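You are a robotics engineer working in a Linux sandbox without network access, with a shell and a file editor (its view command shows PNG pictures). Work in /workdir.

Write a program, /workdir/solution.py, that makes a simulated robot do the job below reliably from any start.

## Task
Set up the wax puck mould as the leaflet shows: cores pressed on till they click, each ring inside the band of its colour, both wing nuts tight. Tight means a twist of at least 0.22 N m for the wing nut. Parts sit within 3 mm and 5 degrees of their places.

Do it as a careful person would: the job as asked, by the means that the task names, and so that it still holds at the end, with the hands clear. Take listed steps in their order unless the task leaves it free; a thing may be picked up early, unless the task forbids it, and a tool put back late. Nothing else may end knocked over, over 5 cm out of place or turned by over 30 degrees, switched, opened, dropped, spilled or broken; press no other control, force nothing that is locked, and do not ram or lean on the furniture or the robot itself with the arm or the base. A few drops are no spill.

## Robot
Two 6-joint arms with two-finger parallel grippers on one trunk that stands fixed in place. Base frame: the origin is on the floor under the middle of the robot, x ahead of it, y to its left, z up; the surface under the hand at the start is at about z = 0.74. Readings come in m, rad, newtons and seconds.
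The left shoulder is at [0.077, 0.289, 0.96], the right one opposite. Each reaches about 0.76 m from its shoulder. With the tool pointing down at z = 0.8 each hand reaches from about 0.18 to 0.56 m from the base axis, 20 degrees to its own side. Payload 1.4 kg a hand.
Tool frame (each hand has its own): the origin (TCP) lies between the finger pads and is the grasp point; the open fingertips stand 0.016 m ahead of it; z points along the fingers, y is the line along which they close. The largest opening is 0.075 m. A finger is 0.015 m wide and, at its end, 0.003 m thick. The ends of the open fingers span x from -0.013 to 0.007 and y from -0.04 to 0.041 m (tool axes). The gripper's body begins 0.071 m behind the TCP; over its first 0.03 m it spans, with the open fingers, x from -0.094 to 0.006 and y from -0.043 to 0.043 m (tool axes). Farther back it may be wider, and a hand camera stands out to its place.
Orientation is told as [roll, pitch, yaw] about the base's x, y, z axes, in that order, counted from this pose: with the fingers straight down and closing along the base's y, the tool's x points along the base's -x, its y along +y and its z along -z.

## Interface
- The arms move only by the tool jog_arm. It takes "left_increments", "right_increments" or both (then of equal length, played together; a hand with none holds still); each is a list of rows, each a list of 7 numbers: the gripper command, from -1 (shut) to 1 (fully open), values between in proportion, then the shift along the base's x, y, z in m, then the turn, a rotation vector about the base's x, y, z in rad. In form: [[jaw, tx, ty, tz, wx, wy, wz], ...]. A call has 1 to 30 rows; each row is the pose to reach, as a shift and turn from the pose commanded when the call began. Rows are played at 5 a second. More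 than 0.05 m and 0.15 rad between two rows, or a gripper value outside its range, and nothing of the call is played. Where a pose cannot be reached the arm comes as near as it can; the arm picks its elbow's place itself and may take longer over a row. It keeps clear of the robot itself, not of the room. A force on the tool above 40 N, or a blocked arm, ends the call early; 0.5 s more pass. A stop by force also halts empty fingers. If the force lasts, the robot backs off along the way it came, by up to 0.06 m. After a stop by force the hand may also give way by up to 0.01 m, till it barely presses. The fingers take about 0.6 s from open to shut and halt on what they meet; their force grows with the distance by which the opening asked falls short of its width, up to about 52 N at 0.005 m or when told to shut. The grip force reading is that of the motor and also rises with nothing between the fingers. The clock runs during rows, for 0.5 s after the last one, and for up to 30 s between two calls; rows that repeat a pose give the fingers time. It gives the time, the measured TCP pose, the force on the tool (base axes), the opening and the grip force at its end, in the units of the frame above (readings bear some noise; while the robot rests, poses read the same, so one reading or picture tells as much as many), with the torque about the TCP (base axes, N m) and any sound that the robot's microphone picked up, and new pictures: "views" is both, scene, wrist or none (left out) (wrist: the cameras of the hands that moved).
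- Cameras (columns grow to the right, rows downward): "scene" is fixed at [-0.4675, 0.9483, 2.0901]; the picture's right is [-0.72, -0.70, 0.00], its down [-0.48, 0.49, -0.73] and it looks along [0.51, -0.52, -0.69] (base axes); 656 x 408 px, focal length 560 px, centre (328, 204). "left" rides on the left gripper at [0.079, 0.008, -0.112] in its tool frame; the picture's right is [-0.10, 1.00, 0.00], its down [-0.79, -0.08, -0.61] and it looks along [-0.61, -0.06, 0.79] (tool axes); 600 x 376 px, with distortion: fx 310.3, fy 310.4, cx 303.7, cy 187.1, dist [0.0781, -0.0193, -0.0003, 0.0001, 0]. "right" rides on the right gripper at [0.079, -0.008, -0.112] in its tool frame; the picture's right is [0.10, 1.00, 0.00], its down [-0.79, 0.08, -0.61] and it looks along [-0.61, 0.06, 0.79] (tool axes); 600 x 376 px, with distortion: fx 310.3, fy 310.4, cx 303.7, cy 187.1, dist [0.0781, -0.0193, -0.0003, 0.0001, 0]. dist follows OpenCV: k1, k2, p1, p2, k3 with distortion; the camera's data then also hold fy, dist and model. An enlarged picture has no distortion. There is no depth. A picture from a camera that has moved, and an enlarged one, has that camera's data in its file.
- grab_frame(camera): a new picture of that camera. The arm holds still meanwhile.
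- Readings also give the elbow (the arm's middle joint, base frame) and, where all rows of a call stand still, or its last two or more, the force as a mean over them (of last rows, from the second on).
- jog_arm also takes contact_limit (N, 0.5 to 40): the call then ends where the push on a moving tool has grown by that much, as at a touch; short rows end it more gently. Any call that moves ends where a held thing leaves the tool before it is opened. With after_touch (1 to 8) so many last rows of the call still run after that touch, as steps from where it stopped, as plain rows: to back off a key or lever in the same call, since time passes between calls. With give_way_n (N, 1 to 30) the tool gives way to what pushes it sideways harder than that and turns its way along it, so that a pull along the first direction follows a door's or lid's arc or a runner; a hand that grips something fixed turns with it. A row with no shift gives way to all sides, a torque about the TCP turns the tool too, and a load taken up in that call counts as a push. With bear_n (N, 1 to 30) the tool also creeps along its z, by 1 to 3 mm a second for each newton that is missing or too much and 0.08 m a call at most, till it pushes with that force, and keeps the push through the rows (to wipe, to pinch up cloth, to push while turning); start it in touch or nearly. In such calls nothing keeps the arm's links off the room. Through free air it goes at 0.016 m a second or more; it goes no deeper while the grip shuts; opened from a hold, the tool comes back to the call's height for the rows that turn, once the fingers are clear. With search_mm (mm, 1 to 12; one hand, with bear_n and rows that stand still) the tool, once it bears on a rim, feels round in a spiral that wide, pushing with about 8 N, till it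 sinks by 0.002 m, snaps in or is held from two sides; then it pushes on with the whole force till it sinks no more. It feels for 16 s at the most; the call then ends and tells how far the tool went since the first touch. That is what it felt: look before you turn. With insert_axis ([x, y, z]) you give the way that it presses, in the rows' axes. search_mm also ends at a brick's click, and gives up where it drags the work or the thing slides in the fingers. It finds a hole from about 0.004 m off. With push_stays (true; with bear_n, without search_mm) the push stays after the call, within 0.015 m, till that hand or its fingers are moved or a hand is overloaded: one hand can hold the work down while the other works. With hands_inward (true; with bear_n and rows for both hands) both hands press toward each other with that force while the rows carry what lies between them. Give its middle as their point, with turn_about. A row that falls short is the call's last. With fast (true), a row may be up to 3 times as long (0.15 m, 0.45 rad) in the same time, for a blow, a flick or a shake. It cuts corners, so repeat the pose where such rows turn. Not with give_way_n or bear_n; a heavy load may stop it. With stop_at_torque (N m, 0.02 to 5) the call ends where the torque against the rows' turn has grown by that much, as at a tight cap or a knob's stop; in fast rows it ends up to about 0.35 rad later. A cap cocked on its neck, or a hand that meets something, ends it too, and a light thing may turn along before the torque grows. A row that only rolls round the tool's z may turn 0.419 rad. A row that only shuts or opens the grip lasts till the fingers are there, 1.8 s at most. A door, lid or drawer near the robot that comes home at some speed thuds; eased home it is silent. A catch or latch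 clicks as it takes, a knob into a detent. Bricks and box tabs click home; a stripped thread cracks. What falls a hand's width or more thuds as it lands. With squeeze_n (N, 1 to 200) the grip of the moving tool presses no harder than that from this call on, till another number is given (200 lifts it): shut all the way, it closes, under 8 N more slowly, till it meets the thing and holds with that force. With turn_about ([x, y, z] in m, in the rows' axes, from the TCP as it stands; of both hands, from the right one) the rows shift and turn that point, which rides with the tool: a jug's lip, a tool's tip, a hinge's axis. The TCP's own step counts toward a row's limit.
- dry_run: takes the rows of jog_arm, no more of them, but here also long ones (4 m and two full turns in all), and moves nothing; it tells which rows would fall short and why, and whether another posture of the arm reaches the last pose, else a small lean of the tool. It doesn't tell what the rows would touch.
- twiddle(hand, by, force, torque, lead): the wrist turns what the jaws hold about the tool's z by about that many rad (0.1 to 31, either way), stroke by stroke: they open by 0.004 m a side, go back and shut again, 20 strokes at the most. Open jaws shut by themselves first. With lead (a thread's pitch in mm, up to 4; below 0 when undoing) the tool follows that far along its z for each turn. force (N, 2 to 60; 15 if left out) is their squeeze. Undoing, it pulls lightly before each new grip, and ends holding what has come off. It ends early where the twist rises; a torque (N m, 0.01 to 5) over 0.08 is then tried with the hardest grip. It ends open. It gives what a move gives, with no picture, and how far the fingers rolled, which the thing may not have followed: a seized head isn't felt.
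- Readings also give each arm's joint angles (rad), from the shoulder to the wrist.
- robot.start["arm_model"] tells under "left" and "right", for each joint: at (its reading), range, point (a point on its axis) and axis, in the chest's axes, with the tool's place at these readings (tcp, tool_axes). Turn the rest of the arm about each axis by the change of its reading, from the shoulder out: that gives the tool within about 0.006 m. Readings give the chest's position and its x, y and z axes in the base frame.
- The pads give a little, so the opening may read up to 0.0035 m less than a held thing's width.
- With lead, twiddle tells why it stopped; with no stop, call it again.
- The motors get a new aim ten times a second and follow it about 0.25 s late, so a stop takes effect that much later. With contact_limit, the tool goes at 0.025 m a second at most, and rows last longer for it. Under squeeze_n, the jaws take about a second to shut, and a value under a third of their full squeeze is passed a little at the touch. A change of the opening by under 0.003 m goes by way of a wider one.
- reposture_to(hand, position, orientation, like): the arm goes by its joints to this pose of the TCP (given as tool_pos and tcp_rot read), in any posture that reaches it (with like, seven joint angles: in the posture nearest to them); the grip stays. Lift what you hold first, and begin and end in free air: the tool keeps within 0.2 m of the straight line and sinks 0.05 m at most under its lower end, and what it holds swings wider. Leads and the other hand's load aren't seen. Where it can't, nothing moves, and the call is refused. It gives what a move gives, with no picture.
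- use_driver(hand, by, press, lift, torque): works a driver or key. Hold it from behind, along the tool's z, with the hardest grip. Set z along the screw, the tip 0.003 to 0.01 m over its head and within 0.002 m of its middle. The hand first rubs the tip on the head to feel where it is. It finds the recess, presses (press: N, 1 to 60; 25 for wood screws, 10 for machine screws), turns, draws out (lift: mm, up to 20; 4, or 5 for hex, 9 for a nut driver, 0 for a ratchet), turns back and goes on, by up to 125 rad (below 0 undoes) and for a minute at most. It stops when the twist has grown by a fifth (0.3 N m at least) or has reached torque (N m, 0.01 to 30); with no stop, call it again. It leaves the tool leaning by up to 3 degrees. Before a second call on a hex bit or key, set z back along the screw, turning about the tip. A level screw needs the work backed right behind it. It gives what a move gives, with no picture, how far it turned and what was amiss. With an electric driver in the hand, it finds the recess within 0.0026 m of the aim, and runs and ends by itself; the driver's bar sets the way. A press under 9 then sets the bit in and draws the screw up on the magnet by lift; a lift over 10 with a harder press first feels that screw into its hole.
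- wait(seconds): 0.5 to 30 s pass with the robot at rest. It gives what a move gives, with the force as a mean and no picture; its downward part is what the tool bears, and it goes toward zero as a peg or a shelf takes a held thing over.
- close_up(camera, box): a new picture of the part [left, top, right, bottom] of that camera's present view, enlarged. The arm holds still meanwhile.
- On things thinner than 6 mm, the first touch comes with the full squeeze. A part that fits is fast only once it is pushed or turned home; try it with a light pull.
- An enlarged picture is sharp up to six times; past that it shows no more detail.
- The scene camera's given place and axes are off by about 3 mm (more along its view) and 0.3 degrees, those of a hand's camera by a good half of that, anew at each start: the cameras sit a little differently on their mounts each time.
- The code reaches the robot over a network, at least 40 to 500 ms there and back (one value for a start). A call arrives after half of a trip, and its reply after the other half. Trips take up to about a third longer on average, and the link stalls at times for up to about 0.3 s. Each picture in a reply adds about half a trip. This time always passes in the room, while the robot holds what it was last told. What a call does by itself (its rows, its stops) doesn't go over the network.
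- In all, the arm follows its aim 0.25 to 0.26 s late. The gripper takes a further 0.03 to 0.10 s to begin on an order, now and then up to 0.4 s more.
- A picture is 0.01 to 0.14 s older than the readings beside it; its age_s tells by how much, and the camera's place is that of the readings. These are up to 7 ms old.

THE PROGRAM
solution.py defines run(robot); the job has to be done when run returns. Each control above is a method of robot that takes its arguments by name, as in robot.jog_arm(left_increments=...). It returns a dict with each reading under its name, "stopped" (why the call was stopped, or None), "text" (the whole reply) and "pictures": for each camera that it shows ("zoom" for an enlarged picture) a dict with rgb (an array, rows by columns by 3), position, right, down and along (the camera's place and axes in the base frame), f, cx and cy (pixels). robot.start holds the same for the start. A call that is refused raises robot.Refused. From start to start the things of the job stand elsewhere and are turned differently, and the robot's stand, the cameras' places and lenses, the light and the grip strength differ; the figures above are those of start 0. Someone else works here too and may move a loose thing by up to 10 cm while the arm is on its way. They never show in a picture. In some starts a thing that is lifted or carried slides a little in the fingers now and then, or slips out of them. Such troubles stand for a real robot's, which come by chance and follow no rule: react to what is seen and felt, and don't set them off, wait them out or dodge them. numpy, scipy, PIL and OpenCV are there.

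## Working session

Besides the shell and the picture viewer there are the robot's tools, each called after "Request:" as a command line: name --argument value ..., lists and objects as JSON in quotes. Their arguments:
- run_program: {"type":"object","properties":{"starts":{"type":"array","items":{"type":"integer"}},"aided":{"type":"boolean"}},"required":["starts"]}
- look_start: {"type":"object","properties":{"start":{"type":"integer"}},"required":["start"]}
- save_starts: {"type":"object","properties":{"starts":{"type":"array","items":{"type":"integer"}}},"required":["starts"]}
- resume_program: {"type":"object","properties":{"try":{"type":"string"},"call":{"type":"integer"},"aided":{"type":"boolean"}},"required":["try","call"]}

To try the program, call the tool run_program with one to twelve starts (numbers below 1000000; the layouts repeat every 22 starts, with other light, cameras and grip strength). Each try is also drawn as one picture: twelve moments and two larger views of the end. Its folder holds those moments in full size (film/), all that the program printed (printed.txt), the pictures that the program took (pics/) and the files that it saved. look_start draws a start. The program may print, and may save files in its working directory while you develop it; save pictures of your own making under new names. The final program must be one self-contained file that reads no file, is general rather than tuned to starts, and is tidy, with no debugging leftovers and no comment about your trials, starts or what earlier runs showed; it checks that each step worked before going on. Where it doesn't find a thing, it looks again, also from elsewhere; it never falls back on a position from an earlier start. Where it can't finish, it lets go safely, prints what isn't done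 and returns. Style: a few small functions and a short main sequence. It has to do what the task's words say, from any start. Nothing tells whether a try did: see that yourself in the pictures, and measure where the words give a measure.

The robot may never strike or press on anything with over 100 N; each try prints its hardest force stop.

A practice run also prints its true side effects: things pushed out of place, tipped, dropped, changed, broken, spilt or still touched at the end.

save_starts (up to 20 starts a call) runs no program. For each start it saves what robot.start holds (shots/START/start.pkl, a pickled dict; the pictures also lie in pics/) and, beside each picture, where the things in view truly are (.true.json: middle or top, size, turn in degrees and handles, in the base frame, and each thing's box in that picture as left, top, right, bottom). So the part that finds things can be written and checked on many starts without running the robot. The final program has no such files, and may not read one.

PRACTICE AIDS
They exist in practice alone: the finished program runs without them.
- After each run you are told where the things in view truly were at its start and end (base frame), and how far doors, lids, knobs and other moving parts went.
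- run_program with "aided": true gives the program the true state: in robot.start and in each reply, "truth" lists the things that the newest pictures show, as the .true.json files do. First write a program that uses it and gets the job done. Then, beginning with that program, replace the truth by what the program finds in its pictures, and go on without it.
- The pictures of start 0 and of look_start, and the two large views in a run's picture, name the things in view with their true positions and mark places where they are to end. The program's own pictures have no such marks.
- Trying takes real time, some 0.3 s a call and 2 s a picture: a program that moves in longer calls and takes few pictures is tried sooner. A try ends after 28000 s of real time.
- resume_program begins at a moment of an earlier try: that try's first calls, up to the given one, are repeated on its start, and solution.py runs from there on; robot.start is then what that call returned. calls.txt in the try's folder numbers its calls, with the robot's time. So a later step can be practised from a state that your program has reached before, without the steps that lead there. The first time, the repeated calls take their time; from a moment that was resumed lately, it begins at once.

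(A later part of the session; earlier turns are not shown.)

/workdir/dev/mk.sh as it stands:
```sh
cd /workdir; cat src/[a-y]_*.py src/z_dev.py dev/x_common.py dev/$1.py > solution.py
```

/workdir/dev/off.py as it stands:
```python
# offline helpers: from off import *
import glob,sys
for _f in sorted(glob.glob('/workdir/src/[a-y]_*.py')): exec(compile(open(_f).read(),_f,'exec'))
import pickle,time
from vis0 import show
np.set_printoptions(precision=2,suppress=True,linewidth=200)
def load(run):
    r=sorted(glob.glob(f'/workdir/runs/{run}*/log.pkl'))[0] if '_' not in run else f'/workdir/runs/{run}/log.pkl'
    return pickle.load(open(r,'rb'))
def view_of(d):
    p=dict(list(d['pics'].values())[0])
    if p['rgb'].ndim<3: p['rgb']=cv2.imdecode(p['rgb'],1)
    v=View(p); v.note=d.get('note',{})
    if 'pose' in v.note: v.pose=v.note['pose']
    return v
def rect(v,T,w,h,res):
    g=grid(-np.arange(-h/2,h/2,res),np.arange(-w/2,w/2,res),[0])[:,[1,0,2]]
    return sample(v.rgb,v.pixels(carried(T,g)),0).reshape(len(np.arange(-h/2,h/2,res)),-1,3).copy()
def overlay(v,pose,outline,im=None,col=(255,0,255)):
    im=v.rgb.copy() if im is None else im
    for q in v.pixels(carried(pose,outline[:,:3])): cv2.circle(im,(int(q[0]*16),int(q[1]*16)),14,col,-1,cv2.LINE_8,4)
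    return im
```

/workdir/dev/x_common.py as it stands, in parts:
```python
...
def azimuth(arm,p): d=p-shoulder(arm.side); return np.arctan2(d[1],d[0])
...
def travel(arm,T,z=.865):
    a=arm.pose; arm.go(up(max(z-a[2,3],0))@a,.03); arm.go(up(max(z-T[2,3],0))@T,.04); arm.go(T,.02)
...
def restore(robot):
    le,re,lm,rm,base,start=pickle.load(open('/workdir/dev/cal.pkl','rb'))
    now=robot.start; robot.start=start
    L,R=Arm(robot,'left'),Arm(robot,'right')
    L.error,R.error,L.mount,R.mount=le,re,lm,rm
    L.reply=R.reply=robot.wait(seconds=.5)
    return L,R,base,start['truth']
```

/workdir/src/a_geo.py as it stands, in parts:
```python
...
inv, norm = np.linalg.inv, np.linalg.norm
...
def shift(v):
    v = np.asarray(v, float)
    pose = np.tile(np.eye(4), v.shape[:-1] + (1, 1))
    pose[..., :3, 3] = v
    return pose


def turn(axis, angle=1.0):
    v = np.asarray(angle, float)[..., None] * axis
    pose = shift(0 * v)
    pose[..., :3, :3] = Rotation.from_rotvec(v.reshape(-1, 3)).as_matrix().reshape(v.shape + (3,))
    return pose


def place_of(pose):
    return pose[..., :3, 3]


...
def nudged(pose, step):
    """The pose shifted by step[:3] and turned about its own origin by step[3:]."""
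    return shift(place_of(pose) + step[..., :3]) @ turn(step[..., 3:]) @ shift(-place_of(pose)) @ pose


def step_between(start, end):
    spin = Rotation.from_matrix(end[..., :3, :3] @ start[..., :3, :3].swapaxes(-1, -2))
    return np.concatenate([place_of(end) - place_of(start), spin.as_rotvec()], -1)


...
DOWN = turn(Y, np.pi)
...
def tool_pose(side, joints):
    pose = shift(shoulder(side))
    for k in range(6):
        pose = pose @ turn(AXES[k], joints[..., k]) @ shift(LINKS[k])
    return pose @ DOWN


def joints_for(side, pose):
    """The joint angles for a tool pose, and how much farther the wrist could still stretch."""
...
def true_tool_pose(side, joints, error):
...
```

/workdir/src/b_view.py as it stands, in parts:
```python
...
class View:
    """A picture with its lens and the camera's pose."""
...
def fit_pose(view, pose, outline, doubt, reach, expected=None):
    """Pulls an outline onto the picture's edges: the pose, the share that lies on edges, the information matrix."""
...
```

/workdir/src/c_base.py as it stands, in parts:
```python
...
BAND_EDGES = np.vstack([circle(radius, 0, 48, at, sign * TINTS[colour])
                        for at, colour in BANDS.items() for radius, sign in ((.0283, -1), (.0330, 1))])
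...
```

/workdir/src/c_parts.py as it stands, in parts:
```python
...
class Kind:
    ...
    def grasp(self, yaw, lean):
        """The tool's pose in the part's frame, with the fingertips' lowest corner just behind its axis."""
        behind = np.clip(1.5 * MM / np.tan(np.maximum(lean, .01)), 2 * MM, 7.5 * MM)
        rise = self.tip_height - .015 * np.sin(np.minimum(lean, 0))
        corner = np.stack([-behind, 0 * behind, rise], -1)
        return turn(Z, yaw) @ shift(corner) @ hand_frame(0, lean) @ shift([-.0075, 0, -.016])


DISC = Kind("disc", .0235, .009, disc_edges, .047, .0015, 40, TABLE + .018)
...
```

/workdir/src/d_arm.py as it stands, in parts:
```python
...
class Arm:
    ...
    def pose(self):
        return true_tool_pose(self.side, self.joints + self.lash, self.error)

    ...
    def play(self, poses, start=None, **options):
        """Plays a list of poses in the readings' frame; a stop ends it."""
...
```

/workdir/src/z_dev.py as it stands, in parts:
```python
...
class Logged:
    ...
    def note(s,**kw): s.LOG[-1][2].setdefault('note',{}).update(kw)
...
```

Request:
resume_program --try "011_start21" --call 28 --aided true

```text
start 21: the program ran to its end; ended at 135 s after 122 calls; force stops 0; side effects: none; picture: runs/012_start21/film.png
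truly, at the start (base frame, m): mould base middle [0.458, -0.043, 0.773], turned -90.0 degrees; stamp disc middle [0.334, 0.361, 0.762], turned -67.0 degrees; mould ring middle [0.622, 0.09, 0.755], turned 97.0 degrees; stamp disc middle [0.36, 0.3, 0.762], turned -67.0 degrees; mould ring middle [0.644, 0.243, 0.755], turned 49.0 degrees; stamp disc middle [0.386, 0.239, 0.762], turned -67.0 degrees; mould ring middle [0.545, 0.261, 0.755], turned 28.0 degrees; stamp disc middle [0.412, 0.179, 0.762], turned -67.0 degrees; mould ring middle [0.531, 0.162, 0.755], turned -17.0 degrees; clamp plate middle [0.632, -0.297, 0.756], turned -86.0 degrees; thick washer middle [0.278, -0.258, 0.742], turned -147.0 degrees; thick washer middle [0.66, -0.095, 0.742], turned -41.0 degrees; mould core middle [0.402, -0.479, 0.76], turned 59.0 degrees; mould core middle [0.581, 0.018, 0.76], turned -170.0 degrees; mould core middle [0.587, -0.118, 0.76], turned -109.0 degrees; mould core middle [0.489, -0.481, 0.76], turned -177.0 degrees
truly, at the end (base frame, m): mould base middle [0.458, -0.043, 0.773], turned -90.0 degrees; stamp disc middle [0.334, 0.361, 0.762], turned -67.0 degrees; mould ring middle [0.622, 0.09, 0.755], turned 97.0 degrees; stamp disc middle [0.36, 0.3, 0.762], turned -67.0 degrees; stamp disc middle [0.386, 0.239, 0.762], turned -67.0 degrees; mould ring middle [0.545, 0.261, 0.755], turned 28.0 degrees; stamp disc middle [0.412, 0.179, 0.762], turned -67.0 degrees; mould ring middle [0.531, 0.162, 0.755], turned -17.0 degrees; clamp plate middle [0.632, -0.297, 0.756], turned -86.0 degrees; thick washer middle [0.278, -0.258, 0.742], turned -147.0 degrees; thick washer middle [0.66, -0.095, 0.742], turned -41.0 degrees; mould core middle [0.402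, -0.479, 0.76], turned 59.0 degrees; mould core middle [0.581, 0.018, 0.76], turned -170.0 degrees; mould core middle [0.587, -0.118, 0.76], turned -109.0 degrees; mould core middle [0.489, -0.481, 0.76], turned -177.0 degrees; wing nut middle [0.408, -0.342, 0.75], turned -96.0 degrees
```

```bash
cd /workdir/dev; cat >> off.py <<'E'
def rd(d,n='left'):
    spin = Rotation.from_euler("xyz", d[n+"_tcp_rot"]).as_rotvec()
    return shift(d[n+"_tool_pos"]) @ turn(spin) @ DOWN
def raw(d):
    p=dict(list(d['pics'].values())[0])
    if p['rgb'].ndim<3: p['rgb']=cv2.imdecode(p['rgb'],1)
    return View(p)
E
cat > t.py <<'E'
from off import *
L=load('012'); le,re,lm,rm,base,start=pickle.load(open('cal.pkl','rb'))
ks=[k for k in range(len(L)) if L[k][0]=='grab_frame']
Ms=np.array([inv(rd(L[k-1][2]))@raw(L[k][2]).pose for k in ks]); M=nudged(Ms[0],step_between(Ms[0],Ms).mean(0)); print(M*1000)
T0=rd(L[ks[0]-1][2]); S0=None; c=0
np.set_printoptions(formatter={'float':lambda x:'%5.1f'%x})
for k in ks:
    n,kw,d=L[k-1]; v=raw(L[k][2]); Tp=v.pose@inv(M)
    v.pose=true_tool_pose(1,joints_for(1,Tp)[0],le)@lm
    Q,s,I=fit_pose(v,base,BAND_EDGES,[.02]*3+[.05]*3,.004); S=base@inv(Q)@v.pose@inv(lm)
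    if S0 is None: S0=S; P0=Tp
    if n=='jog_arm': c+=kw['left_increments'][-1][3]*1000
    print(n[:4],'%5.1f'%c,step_between(T0,rd(d))*1000,'pic',step_between(T0,Tp)*1000,'seen',(step_between(S0,S)+step_between(T0,P0))*1000,np.array(d['left_joint angles'])[[0,1,3,4,5,6]]*1000-joints_for(1,rd(d))[0]*1000*[-1,1,1,-1,-1,-1]-[0,0,1571,0,1571,0])
E
python3 t.py
```

```text
[[ -97.6  -787.09 -609.07   77.78]
 [ 995.23  -77.72  -59.05    7.34]
 [  -0.86 -611.93  790.92 -112.95]
 [   0.      0.      0.   1000.  ]]
jog_   0.0 [  0.0   0.0   0.0   0.0   0.0   0.0] pic [ -0.2  -0.1  -0.0   0.2   0.1   0.7] seen [ -0.2  -0.1  -0.0   0.2   0.1   0.7] [  1.4   0.4   1.7 164.3 -28.2 -53.9]
jog_   0.0 [  0.0  -0.1   0.0   0.0   0.0   0.0] pic [ -0.2  -0.1  -0.0   0.2   0.0   0.6] seen [ -0.2  -0.2  -0.0   0.3  -0.1   0.8] [  1.2   0.0   2.3 164.6 -28.2 -53.8]
jog_   0.0 [  0.0  -0.1   0.0   0.0   0.0   0.0] pic [ -0.2  -0.2   0.1   0.1  -0.0   0.6] seen [ -0.2  -0.2   0.0   0.1  -0.2   0.7] [  1.2   0.0   2.3 164.6 -28.2 -53.8]
jog_   0.0 [  0.0  -0.1   0.1   0.0   0.0   0.0] pic [ -0.2  -0.3   0.1   0.1  -0.1   0.6] seen [ -0.2  -0.3   0.0   0.1  -0.2   0.8] [  1.2   0.1   2.6 165.0 -28.2 -53.8]
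jog_   0.0 [  0.0  -0.1   0.1   0.0   0.0   0.0] pic [ -0.2  -0.3   0.1   0.0  -0.1   0.6] seen [ -0.3  -0.3   0.1  -0.0  -0.5   0.7] [  1.2   0.1   2.6 165.0 -28.2 -53.8]
jog_   0.0 [  0.0  -0.2   0.1   0.0   0.0   0.0] pic [ -0.2  -0.3   0.1  -0.0  -0.2   0.6] seen [ -0.3  -0.3   0.1  -0.2  -0.5   0.7] [  1.1  -0.2   3.2 165.3 -28.1 -53.6]
wait   0.0 [  0.0  -0.2   0.2   0.0   0.0   0.0] pic [ -0.2  -0.3   0.2  -0.1  -0.3   0.5] seen [ -0.3  -0.4   0.1  -0.2  -0.4   0.6] [  1.1  -0.1   3.4 165.6 -28.1 -53.6]
wait   0.0 [  0.0  -0.2   0.2   0.0   0.0   0.0] pic [ -0.2  -0.3   0.2  -0.1  -0.4   0.4] seen [ -0.3  -0.4   0.2  -0.2  -0.6   0.6] [  1.1  -0.1   3.4 165.6 -28.1 -53.6]
wait   0.0 [  0.0  -0.2   0.2   0.0   0.0   0.0] pic [ -0.3  -0.4   0.2  -0.1  -0.4   0.5] seen [ -0.3  -0.5   0.2   0.1  -0.4   0.6] [  1.1  -0.1   3.4 165.6 -28.1 -53.6]
jog_  -0.1 [  0.0  -0.3   0.3   0.0   0.0   0.0] pic [ -0.3  -0.4   0.2  -0.1  -0.5   0.4] seen [ -0.3  -0.5   0.2  -0.4  -0.3   0.3] [  0.9  -0.4   4.3 166.2 -28.1 -53.5]
jog_  -0.2 [  0.0  -0.3   0.3   0.0   0.0   0.0] pic [ -0.3  -0.4   0.3  -0.2  -0.5   0.4] seen [ -0.3  -0.5   0.2  -0.4  -0.5   0.4] [  0.9  -0.4   2.3 166.2 -28.1 -53.5]
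jog_  -0.3 [  0.0  -0.3   0.3   0.0   0.0   0.0] pic [ -0.3  -0.4   0.3  -0.2  -0.5   0.4] seen [ -0.3  -0.5   0.3  -0.6  -0.6   0.3] [  0.9  -2.4   2.3 166.2 -28.1 -53.5]
jog_  -0.4 [  0.0  -0.3   0.3   0.0   0.0   0.0] pic [ -0.3  -0.4   0.3  -0.3  -0.6   0.4] seen [ -0.3  -0.6   0.3  -0.8  -0.8   0.3] [  0.9  -2.4   2.3 166.2 -28.1 -53.5]
jog_  -0.5 [  0.0  -0.3   0.4   0.0   0.0   0.0] pic [ -0.3  -0.4   0.4  -0.3  -0.6   0.3] seen [ -0.3  -0.6   0.3  -0.5  -0.8   0.3] [  0.9  -2.3   2.6 166.5 -28.1 -53.5]
jog_  -0.6 [  0.0  -0.3   0.4   0.0   0.0   0.0] pic [ -0.3  -0.4   0.4  -0.3  -0.7   0.4] seen [ -0.3  -0.6   0.3  -0.7  -0.8   0.2] [  0.9  -2.3   2.6 166.5 -28.1 -53.5]
jog_  -0.7 [  0.0  -0.4   0.4   0.0   0.0   0.0] pic [ -0.3  -0.5   0.5  -0.4  -0.7   0.3] seen [ -0.3  -0.7   0.4  -0.6  -0.9   0.2] [  0.8  -2.6   3.2 166.8 -28.0 -53.3]
jog_  -0.8 [  0.0  -0.4   0.4   0.0   0.0   0.0] pic [ -0.3  -0.5   0.5  -0.4  -0.8   0.3] seen [ -0.3  -0.7   0.4  -0.7  -0.8   0.2] [  0.8  -2.6   3.2 166.8 -28.0 -53.3]
jog_  -1.8 [  0.4  -0.8   0.2  -0.8  -4.4   1.6] pic [  0.4  -0.7   0.4  -1.5  -2.7   0.1] seen [  0.1  -1.0   0.5  -1.7  -2.5   0.5] [ -0.1  -0.3  -0.5 158.3 -25.5 -51.5]
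jog_  -2.8 [  0.1  -1.0  -0.7  -2.3  -3.2   1.0] pic [  0.1  -0.8  -0.7  -1.2  -2.4   0.3] seen [ -0.1  -1.0  -0.4  -1.6  -2.4   0.3] [ -0.1  -0.4  -1.0 148.8 -25.5 -51.5]
jog_  -3.8 [  0.1  -1.2  -0.7  -1.2  -1.6   1.0] pic [  0.1  -0.9  -0.7  -1.1  -2.4   0.2] seen [ -0.1  -1.0  -0.4  -1.9  -2.4   0.1] [ -0.4  -3.9   6.0 156.3 -25.4 -51.2]
jog_  -4.8 [  0.0  -0.9  -1.9  -2.3  -3.2  -0.0] pic [  0.2  -0.9  -1.9  -2.3  -3.6   0.6] seen [ -0.1  -1.1  -1.7  -2.7  -3.8  -0.1] [  0.0  -0.7   0.7 137.3 -25.9 -52.6]
jog_  -5.8 [  0.2  -1.3  -2.2  -2.9  -4.0   0.0] pic [  0.3  -1.3  -2.2  -3.4  -5.1   0.5] seen [  0.2  -1.4  -2.0  -3.6  -5.4   0.4] [  0.6  -1.9   4.6 133.0 -25.8 -52.2]
jog_  -6.8 [  0.1  -1.4  -2.3  -2.9  -4.0   0.0] pic [  0.2  -1.4  -2.2  -3.3  -5.0   0.3] seen [  0.1  -1.4  -2.0  -3.6  -5.2   0.1] [  0.3  -1.8   2.1 132.6 -25.7 -51.9]
jog_  -7.8 [  0.6  -1.4  -2.2  -5.3  -7.3  -0.0] pic [  0.5  -1.5  -2.2  -4.8  -6.9   0.3] seen [  0.6  -1.8  -2.0  -5.0  -6.9   0.2] [ -0.1   1.4  -2.2 123.4 -26.0 -52.4]
jog_  -8.8 [  0.1  -1.3  -3.7  -4.1  -5.7   0.0] pic [  0.4  -1.1  -3.8  -4.0  -5.4   0.6] seen [  0.0  -1.6  -3.5  -4.6  -5.9   0.2] [  0.5   0.0  -0.3 116.0 -25.8 -50.1]
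jog_  -7.8 [ -0.1  -1.4  -3.8  -4.1  -5.7   0.0] pic [  0.3  -1.3  -3.8  -3.8  -4.9   0.4] seen [ -0.1  -1.5  -3.5  -4.5  -5.6   0.2] [  0.1   0.6  -1.7 117.1 -25.7 -49.7]
wait  -7.8 [ -0.1  -1.5  -3.8  -4.1  -5.7   0.0] pic [  0.3  -1.4  -3.8  -3.8  -5.0   0.3] seen [ -0.1  -1.6  -3.5  -4.7  -5.9   0.2] [ -0.0   0.2  -1.1 117.4 -25.6 -49.5]
jog_  -6.8 [ -0.1  -1.1  -3.7  -2.9  -4.0   0.0] pic [  0.3  -1.0  -3.8  -3.4  -4.4   0.8] seen [ -0.3  -1.5  -3.6  -4.6  -5.2   0.0] [  0.6  -1.1   2.2 121.3 -25.8 -50.2]
wait  -6.8 [ -0.1  -1.2  -3.7  -2.9  -4.0   0.0] pic [  0.3  -1.0  -3.7  -3.5  -4.6   0.8] seen [ -0.3  -1.6  -3.5  -4.2  -5.5   0.2] [  0.4  -1.5   2.9 121.6 -25.7 -50.0]
jog_  -5.8 [ -0.3  -0.8  -3.6  -2.3  -3.2   1.0] pic [ -0.2  -0.9  -3.7  -2.7  -3.3   0.6] seen [ -0.7  -1.4  -3.5  -3.1  -3.9   0.2] [ -0.2  -0.4   0.4 123.2 -25.5 -49.4]
wait  -5.8 [ -0.3  -0.8  -3.6  -2.3  -3.2   1.0] pic [ -0.2  -1.0  -3.6  -2.8  -3.5   0.6] seen [ -0.6  -1.4  -3.4  -3.7  -4.0  -0.3] [ -0.2  -0.4   0.4 123.2 -25.5 -49.4]
jog_  -4.8 [ -0.3  -0.9  -3.6  -2.3  -3.2   1.0] pic [ -0.2  -1.0  -3.6  -2.9  -3.5   0.6] seen [ -0.6  -1.5  -3.4  -3.4  -4.3   0.1] [ -0.3  -0.8   1.1 123.5 -25.5 -49.3]
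wait  -4.8 [ -0.2  -0.9  -3.5  -3.5  -4.9  -0.0] pic [ -0.1  -1.0  -3.5  -3.0  -3.7   0.6] seen [ -0.6  -1.5  -3.4  -3.9  -4.2  -0.3] [ -0.2   1.6  -3.3 119.5 -25.9 -50.3]
jog_  -3.8 [  0.0  -2.1  -0.7  -4.7  -6.5   0.0] pic [  0.3  -1.5  -0.9  -3.4  -5.0   0.5] seen [  0.0  -2.0  -0.9  -3.8  -4.8   0.3] [ -0.9   2.0  -4.2 137.1 -25.4 -48.8]
wait  -3.8 [  0.2  -1.6  -1.1  -3.5  -4.9  -0.0] pic [  0.3  -1.5  -0.9  -3.4  -4.9   0.4] seen [  0.0  -2.0  -0.9  -3.9  -4.7   0.1] [  0.1  -0.5  -0.8 140.0 -25.7 -49.7]
jog_  -2.8 [  0.1  -1.2  -1.1  -2.3  -3.2   1.0] pic [  0.1  -1.1  -0.9  -2.5  -3.7   0.7] seen [ -0.3  -1.8  -0.9  -3.0  -3.7  -0.1] [  0.6  -1.4   1.4 145.2 -25.4 -49.2]
wait  -2.8 [  0.1  -1.3  -1.0  -2.9  -4.1   1.0] pic [  0.1  -1.2  -0.8  -2.6  -3.8   0.7] seen [ -0.2  -1.9  -0.9  -3.5  -3.9  -0.1] [  0.5  -0.3  -0.6 143.4 -25.4 -49.1]
jog_  -1.8 [ -0.3  -1.1  -0.9  -3.1  -2.7  -0.3] pic [ -0.2  -1.1  -0.9  -1.9  -2.3   0.4] seen [ -0.7  -1.6  -0.9  -2.0  -2.4  -0.1] [  0.7   1.0  -2.5 146.8 -26.8 -50.2]
wait  -1.8 [ -0.3  -1.1  -0.9  -3.1  -2.7  -0.3] pic [ -0.2  -1.3  -0.8  -2.1  -2.5   0.3] seen [ -0.6  -1.7  -0.8  -2.4  -2.6  -0.2] [  0.7   1.0  -2.5 146.8 -26.8 -50.2]
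jog_  -0.8 [ -0.8  -1.1  -0.9   0.0   0.0   0.0] pic [ -0.6  -1.0  -0.8  -1.0  -0.9   0.4] seen [ -1.1  -1.4  -0.8  -1.1  -1.0  -0.2] [ -0.2  -2.1   4.1 156.2 -25.4 -49.4]
wait  -0.8 [ -0.6  -1.1  -0.8  -1.2  -1.6  -0.0] pic [ -0.5  -1.0  -0.6  -1.1  -1.1   0.3] seen [ -1.0  -1.5  -0.7  -1.3  -1.2  -0.3] [  0.0  -0.2   0.5 152.5 -25.5 -49.6]
jog_  -1.8 [ -0.5  -1.0  -0.6  -1.2  -1.6  -0.0] pic [ -0.3  -0.9  -0.5  -1.2  -1.5   0.7] seen [ -0.9  -1.6  -0.4  -1.6  -1.5  -0.2] [  0.3  -0.2  -0.7 155.3 -25.6 -49.9]
jog_  -2.8 [ -0.4  -1.0  -0.6  -1.2  -1.6  -0.0] pic [ -0.2  -0.9  -0.6  -1.3  -1.8   0.9] seen [ -0.9  -1.6  -0.4  -1.7  -1.7  -0.2] [  0.4  -0.7   0.2 153.8 -25.6 -50.0]
jog_  -3.8 [ -0.1  -0.6  -2.0  -1.2  -1.6   3.0] pic [ -0.5  -1.1  -1.7  -1.9  -1.8   0.7] seen [ -0.9  -1.6  -1.7  -2.5  -2.1  -0.1] [  0.3  -0.0   3.2 144.4 -27.0 -48.0]
jog_  -4.8 [ -0.2  -1.1  -1.7  -2.3  -3.2   2.0] pic [ -0.3  -1.0  -1.8  -2.1  -2.1   1.0] seen [ -0.9  -1.7  -1.6  -2.6  -2.5   0.0] [  0.4  -0.1   0.5 139.6 -25.1 -48.1]
jog_  -5.8 [ -0.3  -1.2  -1.8  -2.3  -3.2   2.0] pic [  0.0  -1.2  -1.7  -3.0  -3.4   1.2] seen [ -0.6  -1.9  -1.5  -3.2  -3.8   0.2] [  0.2  -0.1  -0.0 137.1 -25.0 -47.9]
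jog_  -6.8 [ -0.1  -1.3  -2.1  -3.5  -4.9   2.0] pic [  0.1  -1.1  -2.2  -3.2  -4.8   1.2] seen [ -0.4  -2.0  -1.9  -4.1  -4.6  -0.1] [  0.2   1.1  -0.8 131.5 -25.1 -47.9]
jog_  -7.8 [  0.2  -1.5  -2.3  -4.7  -6.5   2.0] pic [  0.4  -1.4  -2.4  -4.2  -6.1   1.3] seen [ -0.1  -2.2  -2.1  -4.9  -5.9   0.1] [  0.3   1.6  -2.8 124.0 -25.1 -47.9]
jog_  -8.8 [ -0.9  -0.9  -5.0  -2.3  -3.2   2.0] pic [ -0.6  -0.9  -5.0  -2.7  -3.4   1.0] seen [ -1.2  -1.5  -4.6  -3.1  -3.6  -0.0] [ -0.0   0.8  -1.5 111.5 -24.9 -47.7]
jog_   1.2 [ -1.0  -0.6   0.6   0.6   0.8   2.0] pic [ -0.8  -0.7   0.1   0.4   1.3   1.1] seen [ -1.5  -1.3   0.4  -0.1   0.8  -0.1] [  0.3   0.5   0.3 167.9 -24.9 -48.0]
jog_  -8.8 [  0.7  -1.3  -3.1  -5.3  -7.3   2.0] pic [  0.7  -1.3  -3.0  -5.6  -7.6   1.6] seen [ -0.1  -2.3  -3.0  -5.7  -7.4   0.1] [  0.1  -1.5   1.0 115.7 -25.4 -48.7]
jog_   1.2 [ -0.7   0.0   0.7  -0.2   1.4   1.7] pic [ -0.7   0.1   0.6   0.9   2.1   1.5] seen [ -1.7  -1.2   0.7   0.4   1.6  -0.1] [  0.9   1.0  -2.5 169.8 -28.4 -49.6]
jog_  -8.8 [  1.1  -2.5  -2.0  -7.6 -10.5   2.0] pic [  1.2  -2.2  -1.6  -6.9  -9.7   0.8] seen [  0.8  -3.0  -1.4  -7.4  -9.6   0.2] [ -0.3   1.1  -3.4 116.9 -25.0 -47.3]
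jog_   1.2 [ -0.6  -0.1   1.5   0.6   0.8   2.0] pic [ -0.6  -0.6   1.5   0.7   1.6   1.2] seen [ -1.3  -1.4   1.7   0.1   1.8   0.3] [  0.5   0.9  -2.1 178.1 -27.3 -49.2]
jog_  -8.8 [  1.3  -2.3  -1.6  -7.0  -9.7   2.0] pic [  1.4  -2.2  -2.1  -7.3 -10.1   1.1] seen [  0.9  -3.1  -1.6  -7.8 -10.0   0.4] [  0.2  -0.2   0.9 120.9 -25.2 -47.8]
jog_   1.2 [ -0.6  -0.4   1.5   1.2   1.6   2.0] pic [ -0.9  -0.3   1.2   0.7   1.6   1.4] seen [ -1.4  -1.4   1.2   0.1   1.4  -0.0] [  0.0  -1.5   2.8 179.5 -25.1 -48.8]
jog_  -8.8 [  1.3  -2.3  -2.2  -8.2 -11.3   2.0] pic [  1.4  -2.3  -2.5  -7.6 -10.7   0.9] seen [  0.9  -3.1  -2.2  -8.2 -10.8   0.2] [  0.2   0.0  -2.1 110.2 -25.2 -47.8]
```

```bash
cd /workdir/dev; cat > e8.py <<'E'
def go(robot):
    L,R,base,T0=restore(robot)
    p=place_of(base@shift([-.041,-.04,.08]))
    T=shift(p)@DISC.grasp(azimuth(L,p),.35)
    travel(L,T)
    j=L.joints
    t0=time.time(); tj=0
    for d,n in((.002,14),(-.002,20),(.002,20),(-.008,8),(.008,8)):
        for k in range(n):
            t1=time.time()
            L.play(tool_pose(1,(j+d)[None]),start=tool_pose(1,j)); j=j+d; tj+=time.time()-t1; robot.grab_frame(camera='left'); robot.note(cmd=j)
    print(time.time()-t0,tj)
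E
sh mk.sh e8
```

```text
(no output)
```

Request:
resume_program --try "011_start21" --call 28 --aided true

```text
start 21: the program ran to its end; ended at 127 s after 144 calls; force stops 0; side effects: none; picture: runs/013_start21/film.png
truly, at the start (base frame, m): mould base middle [0.458, -0.043, 0.773], turned -90.0 degrees; stamp disc middle [0.334, 0.361, 0.762], turned -67.0 degrees; mould ring middle [0.622, 0.09, 0.755], turned 97.0 degrees; stamp disc middle [0.36, 0.3, 0.762], turned -67.0 degrees; mould ring middle [0.644, 0.243, 0.755], turned 49.0 degrees; stamp disc middle [0.386, 0.239, 0.762], turned -67.0 degrees; mould ring middle [0.545, 0.261, 0.755], turned 28.0 degrees; stamp disc middle [0.412, 0.179, 0.762], turned -67.0 degrees; mould ring middle [0.531, 0.162, 0.755], turned -17.0 degrees; clamp plate middle [0.632, -0.297, 0.756], turned -86.0 degrees; thick washer middle [0.278, -0.258, 0.742], turned -147.0 degrees; thick washer middle [0.66, -0.095, 0.742], turned -41.0 degrees; mould core middle [0.402, -0.479, 0.76], turned 59.0 degrees; mould core middle [0.581, 0.018, 0.76], turned -170.0 degrees; mould core middle [0.587, -0.118, 0.76], turned -109.0 degrees; mould core middle [0.489, -0.481, 0.76], turned -177.0 degrees
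truly, at the end (base frame, m): mould base middle [0.458, -0.043, 0.773], turned -90.0 degrees; stamp disc middle [0.334, 0.361, 0.762], turned -67.0 degrees; mould ring middle [0.622, 0.09, 0.755], turned 97.0 degrees; stamp disc middle [0.36, 0.3, 0.762], turned -67.0 degrees; stamp disc middle [0.386, 0.239, 0.762], turned -67.0 degrees; stamp disc middle [0.412, 0.179, 0.762], turned -67.0 degrees; mould ring middle [0.531, 0.162, 0.755], turned -17.0 degrees; clamp plate middle [0.632, -0.297, 0.756], turned -86.0 degrees; thick washer middle [0.278, -0.258, 0.742], turned -147.0 degrees; thick washer middle [0.66, -0.095, 0.742], turned -41.0 degrees; mould core middle [0.402, -0.479, 0.76], turned 59.0 degrees; mould core middle [0.581, 0.018, 0.76], turned -170.0 degrees; mould core middle [0.587, -0.118, 0.76], turned -109.0 degrees; mould core middle [0.489, -0.481, 0.76], turned -177.0 degrees; wing nut middle [0.298, -0.116, 0.75], turned 15.0 degrees; wing nut middle [0.408, -0.342, 0.75], turned -96.0 degrees
70.88170146942139 29.60219383239746
```

```bash
cd /workdir/dev; cat > t.py <<'E'
from off import *
L=load('013')
ks=[k for k in range(len(L)) if L[k][0]=='grab_frame']
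Ms=np.array([inv(rd(L[k-1][2]))@raw(L[k][2]).pose for k in ks]); M=nudged(Ms[0],step_between(Ms[0],Ms).mean(0)); print(M*1000, step_between(M,Ms).std(0)*1000)
np.set_printoptions(formatter={'float':lambda x:'%5.1f'%x})
c0=L[ks[0]][2]['note']['cmd']
for k in ks:
    c=L[k][2]['note']['cmd']; j=joints_for(1,raw(L[k][2]).pose@inv(M))[0]
    print('%5.0f'%((c-c0)[0]*1000),(j-c0)*1000,'lag',(c-j)*1000,np.array(L[k-1][2]['left_wrist_force']))
E
python3 t.py
```

```text
[[ -97.8  -787.2  -608.9    77.71]
 [ 995.21  -77.57  -59.56    7.67]
 [  -0.35 -611.8   791.01 -112.91]
 [   0.      0.      0.   1000.  ]] [0.22 0.43 0.25 0.98 1.11 1.14]
    0 [ -0.7   2.4   2.8  -1.9  -1.9  -4.1] lag [  0.7  -2.4  -2.8   1.9   1.9   4.1] [ -2.4   1.1  -1.0]
    2 [  1.7   3.1   2.8  -0.4  -2.1  -6.1] lag [  0.3  -1.1  -0.8   2.4   4.1   8.1] [  1.1  -1.9  -0.3]
    4 [  4.6   3.8  11.1  -2.5  -1.4  -2.2] lag [ -0.6   0.2  -7.1   6.5   5.4   6.2] [  1.9  -1.7  -0.5]
    6 [  8.2   6.5  11.3  -2.0  -0.8   0.8] lag [ -2.2  -0.5  -5.3   8.0   6.8   5.2] [  0.8   0.6  -0.6]
    8 [  9.0  15.1   6.3   6.6   1.2   2.9] lag [ -1.0  -7.1   1.7   1.4   6.8   5.1] [  0.6  -1.0  -0.1]
   10 [ 12.3  15.8  17.7   3.8   1.6   1.9] lag [ -2.3  -5.8  -7.7   6.2   8.4   8.1] [ -1.3   1.0   0.5]
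   12 [ 12.7  16.7  14.3  11.3   7.8   5.9] lag [ -0.7  -4.7  -2.3   0.7   4.2   6.1] [ -2.0   1.9   0.4]
   14 [ 15.7  20.3  13.5  12.4   7.1  10.1] lag [ -1.7  -6.3   0.5   1.6   6.9   3.9] [ -1.0   0.1  -0.3]
   16 [ 18.0  18.6  24.4   7.0   7.2   9.3] lag [ -2.0  -2.6  -8.4   9.0   8.8   6.7] [ -2.1   0.5   0.6]
   18 [ 17.7  20.3  21.6  15.1  14.4  13.5] lag [  0.3  -2.3  -3.6   2.9   3.6   4.5] [  0.0   0.3   0.6]
   20 [ 20.9  24.7  22.4  15.0  14.3  16.2] lag [ -0.9  -4.7  -2.4   5.0   5.7   3.8] [ -0.3   0.5  -0.3]
   22 [ 26.1  24.0  32.7  13.4  13.4  12.3] lag [ -4.1  -2.0 -10.7   8.6   8.6   9.7] [ -1.6   1.9   0.3]
   24 [ 26.1  26.1  30.9  18.6  14.5  18.0] lag [ -2.1  -2.1  -6.9   5.4   9.5   6.0] [ -1.6   0.1   0.0]
   26 [ 27.4  27.6  29.8  24.0  21.3  21.7] lag [ -1.4  -1.6  -3.8   2.0   4.7   4.3] [  0.2  -0.3   0.0]
   24 [ 25.8  28.5  24.5  26.2  20.6  19.6] lag [ -1.8  -4.5  -0.5  -2.2   3.4   4.4] [  0.6  -0.4   0.8]
   22 [ 24.7  29.2  25.1  18.1  21.6  19.2] lag [ -2.7  -7.2  -3.1   3.9   0.4   2.8] [  1.3  -0.8   0.0]
   20 [ 24.0  30.0  22.1  17.2  14.5  12.5] lag [ -4.0 -10.0  -2.1   2.8   5.5   7.5] [  0.4  -1.0   0.2]
   18 [ 23.2  29.3  16.7  19.8  14.1  13.8] lag [ -5.2 -11.3   1.3  -1.8   3.9   4.2] [ -0.9   0.0  -0.3]
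   16 [ 20.8  29.0  16.5  18.5  13.8  10.2] lag [ -4.8 -13.0  -0.5  -2.5   2.2   5.8] [ -0.6   0.4  -0.9]
   14 [ 19.8  25.4  16.7   8.5   8.5   7.8] lag [ -5.8 -11.4  -2.7   5.5   5.5   6.2] [  0.6  -0.4   0.3]
   12 [ 17.3  25.4  13.3  13.0   8.8   8.2] lag [ -5.3 -13.4  -1.3  -1.0   3.2   3.8] [ -0.7   1.4  -0.5]
   10 [ 13.0  19.2  14.8   5.0   9.9   6.7] lag [ -3.0  -9.2  -4.8   5.0   0.1   3.3] [  0.0   0.8  -0.8]
    8 [ 12.9  17.6  15.7   2.1   2.2   3.9] lag [ -4.9  -9.6  -7.7   5.9   5.8   4.1] [ -1.3   0.0   0.1]
    6 [ 11.0  17.4   9.2   4.4   2.8   2.7] lag [ -5.0 -11.4  -3.2   1.6   3.2   3.3] [ -0.6  -0.4  -0.5]
    4 [  9.0  15.6   4.2   6.3   2.2  -1.4] lag [ -5.0 -11.6  -0.2  -2.3   1.8   5.4] [ -1.0   0.1   0.8]
    2 [  8.2  15.4   0.5   5.0  -4.5  -3.3] lag [ -6.2 -13.4   1.5  -3.0   6.5   5.3] [ -0.2   0.8  -1.0]
    0 [  3.1  11.7   4.8  -6.2  -3.5  -4.3] lag [ -3.1 -11.7  -4.8   6.2   3.5   4.3] [ -0.7  -0.2  -0.5]
   -2 [  1.0  10.9   3.4  -2.2  -3.8  -4.4] lag [ -3.0 -12.9  -5.4   0.2   1.8   2.4] [ -1.4  -0.2  -0.6]
   -4 [  3.9   6.1   4.8 -10.5 -10.9 -10.1] lag [ -7.9 -10.1  -8.8   6.5   6.9   6.1] [ -0.1   0.2  -1.6]
   -6 [ -0.4   6.9   0.5  -7.3 -10.6 -13.6] lag [ -5.6 -12.9  -6.5   1.3   4.6   7.6] [  0.2   0.4  -0.3]
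   -8 [ -4.9   4.3  -3.3 -10.5 -10.0 -15.6] lag [ -3.1 -12.3  -4.7   2.5   2.0   7.6] [  0.0   0.0  -1.0]
  -10 [ -4.1   4.5  -7.6  -8.4 -15.0 -14.2] lag [ -5.9 -14.5  -2.4  -1.6   5.0   4.2] [ -0.5   1.1   0.5]
  -12 [ -8.8  -1.9  -7.5 -13.9 -14.5 -17.2] lag [ -3.2 -10.1  -4.5   1.9   2.5   5.2] [ -1.9   0.7  -0.4]
  -14 [-10.6  -3.8  -8.2 -15.1 -20.2 -18.5] lag [ -3.4 -10.2  -5.8   1.1   6.2   4.5] [  0.2   0.0  -0.3]
  -12 [ -6.3  -2.5 -10.5  -8.6 -21.8 -20.8] lag [ -5.7  -9.5  -1.5  -3.4   9.8   8.8] [  0.3  -0.6   0.0]
  -10 [ -6.2  -3.2 -10.1  -8.5 -19.9 -15.0] lag [ -3.8  -6.8   0.1  -1.5   9.9   5.0] [  0.4   0.2   0.7]
   -8 [ -6.1  -3.8   3.1 -14.8 -14.4 -16.1] lag [ -1.9  -4.2 -11.1   6.8   6.4   8.1] [ -1.2   0.7  -0.6]
   -6 [ -4.3  -3.2   1.7 -13.9 -14.9 -12.6] lag [ -1.7  -2.8  -7.7   7.9   8.9   6.6] [  0.2  -0.4   0.2]
   -4 [ -3.6  -3.3  -0.4  -5.3  -8.0  -9.5] lag [ -0.4  -0.7  -3.6   1.3   4.0   5.5] [ -1.0  -0.4   0.2]
   -2 [ -0.4  -1.7   6.2  -6.7  -8.6  -8.5] lag [ -1.6  -0.3  -8.2   4.7   6.6   6.5] [  0.4  -0.6   0.3]
    0 [  2.2   0.2   7.0  -3.1  -8.6  -5.6] lag [ -2.2  -0.2  -7.0   3.1   8.6   5.6] [ -0.2   0.5   0.3]
    2 [  0.3   3.0   8.1  -0.5  -1.5  -4.0] lag [  1.7  -1.0  -6.1   2.5   3.5   6.0] [ -0.1   0.6   0.6]
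    4 [  5.1   4.2  13.2  -1.2  -2.2  -1.7] lag [ -1.1  -0.2  -9.2   5.2   6.2   5.7] [ -1.4   0.8  -0.4]
    6 [  9.2   4.2  18.7  -4.9  -2.2  -2.1] lag [ -3.2   1.8 -12.7  10.9   8.2   8.1] [ -0.1  -0.4   0.2]
    8 [  9.6  14.4   5.9   9.7   4.6   2.2] lag [ -1.6  -6.4   2.1  -1.7   3.4   5.8] [ -1.0   0.8   0.4]
   10 [ 11.2  14.1  11.5   4.7   4.4   1.7] lag [ -1.2  -4.1  -1.5   5.3   5.6   8.3] [  1.8  -2.0   0.6]
   12 [ 13.7  14.1  14.6   6.3   4.3   5.3] lag [ -1.7  -2.1  -2.6   5.7   7.7   6.7] [ -1.9   1.1  -0.5]
   14 [ 15.2  16.9  16.5   7.6  10.5   6.9] lag [ -1.2  -2.9  -2.5   6.4   3.5   7.1] [ -1.8   0.3  -0.1]
   16 [ 18.1  22.2  12.9  14.7  11.5  10.4] lag [ -2.1  -6.2   3.1   1.3   4.5   5.6] [  1.2  -1.1  -0.1]
   18 [ 21.0  22.5  21.6  12.0  11.7  13.8] lag [ -3.0  -4.5  -3.6   6.0   6.3   4.2] [  0.9  -1.5  -0.8]
   20 [ 23.3  23.6  22.2  15.4  11.3  11.5] lag [ -3.3  -3.6  -2.2   4.6   8.7   8.5] [ -2.4   0.7   0.0]
   22 [ 23.1  24.3  23.9  18.1  19.4  17.1] lag [ -1.1  -2.3  -1.9   3.9   2.6   4.9] [  0.9  -1.0  -0.3]
   24 [ 25.7  24.9  26.8  22.3  17.8  18.8] lag [ -1.7  -0.9  -2.8   1.7   6.2   5.2] [ -1.6   1.0  -0.3]
   26 [ 28.1  27.7  26.8  24.1  18.7  21.5] lag [ -2.1  -1.7  -0.8   1.9   7.3   4.5] [ -0.6   0.2  -0.7]
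   18 [ 23.5  27.2  23.2  15.4  14.5  12.5] lag [ -5.5  -9.2  -5.2   2.6   3.5   5.5] [ -0.5   0.6   0.6]
   10 [ 12.9  25.1  10.0  11.1  10.1   8.7] lag [ -2.9 -15.1   0.0  -1.1  -0.1   1.3] [ -0.3  -0.1  -0.5]
    2 [  5.4  16.8   2.4   3.9   3.0   3.6] lag [ -3.4 -14.8  -0.4  -1.9  -1.0  -1.6] [ -0.3   1.2  -0.6]
   -6 [ -2.7   9.1  -5.3  -0.4  -6.1  -8.2] lag [ -3.3 -15.1  -0.7  -5.6   0.1   2.2] [  1.3   0.2   0.2]
  -14 [ -9.0  -3.0 -11.2 -15.0 -18.0 -19.2] lag [ -5.0 -11.0  -2.8   1.0   4.0   5.2] [  1.6  -1.8   0.3]
  -22 [-16.6 -12.9 -12.2 -27.2 -24.1 -25.0] lag [ -5.4  -9.1  -9.8   5.2   2.1   3.0] [  1.7   0.1  -0.8]
  -30 [-25.9 -19.6 -22.9 -32.3 -32.7 -35.9] lag [ -4.1 -10.4  -7.1   2.3   2.7   5.9] [  0.4  -0.1   0.4]
  -38 [-34.9 -29.2 -31.5 -37.9 -39.5 -39.5] lag [ -3.1  -8.8  -6.5  -0.1   1.5   1.5] [ -0.2  -1.6  -0.9]
  -30 [-30.0 -27.9 -21.2 -39.3 -38.4 -33.4] lag [  0.0  -2.1  -8.8   9.3   8.4   3.4] [ -1.2   0.2   0.2]
  -22 [-22.6 -21.3 -18.3 -27.2 -29.1 -26.1] lag [  0.6  -0.7  -3.7   5.2   7.1   4.1] [ -0.2  -0.3   0.1]
  -14 [-13.2 -13.1 -10.8 -17.1 -22.5 -21.3] lag [ -0.8  -0.9  -3.2   3.1   8.5   7.3] [ -0.2  -0.1  -0.2]
   -6 [ -6.2  -8.3  -1.2 -10.6 -11.5 -14.3] lag [  0.2   2.3  -4.8   4.6   5.5   8.3] [  0.1   0.2   0.5]
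    2 [  1.8   4.8   2.9  -1.1  -6.6  -4.9] lag [  0.2  -2.8  -0.9   3.1   8.6   6.9] [  0.3  -0.8   1.0]
   10 [  9.6  12.8  14.7   7.6   4.2   6.1] lag [  0.4  -2.8  -4.7   2.4   5.8   3.9] [ -0.8   1.0  -0.1]
   18 [ 18.1  18.3  18.9  15.9   8.9  11.6] lag [ -0.1  -0.3  -0.9   2.1   9.1   6.4] [  0.6   0.0   0.1]
   26 [ 26.3  31.4  23.9  26.9  20.7  21.5] lag [ -0.3  -5.4   2.1  -0.9   5.3   4.5] [ -1.4   0.9   0.0]
```

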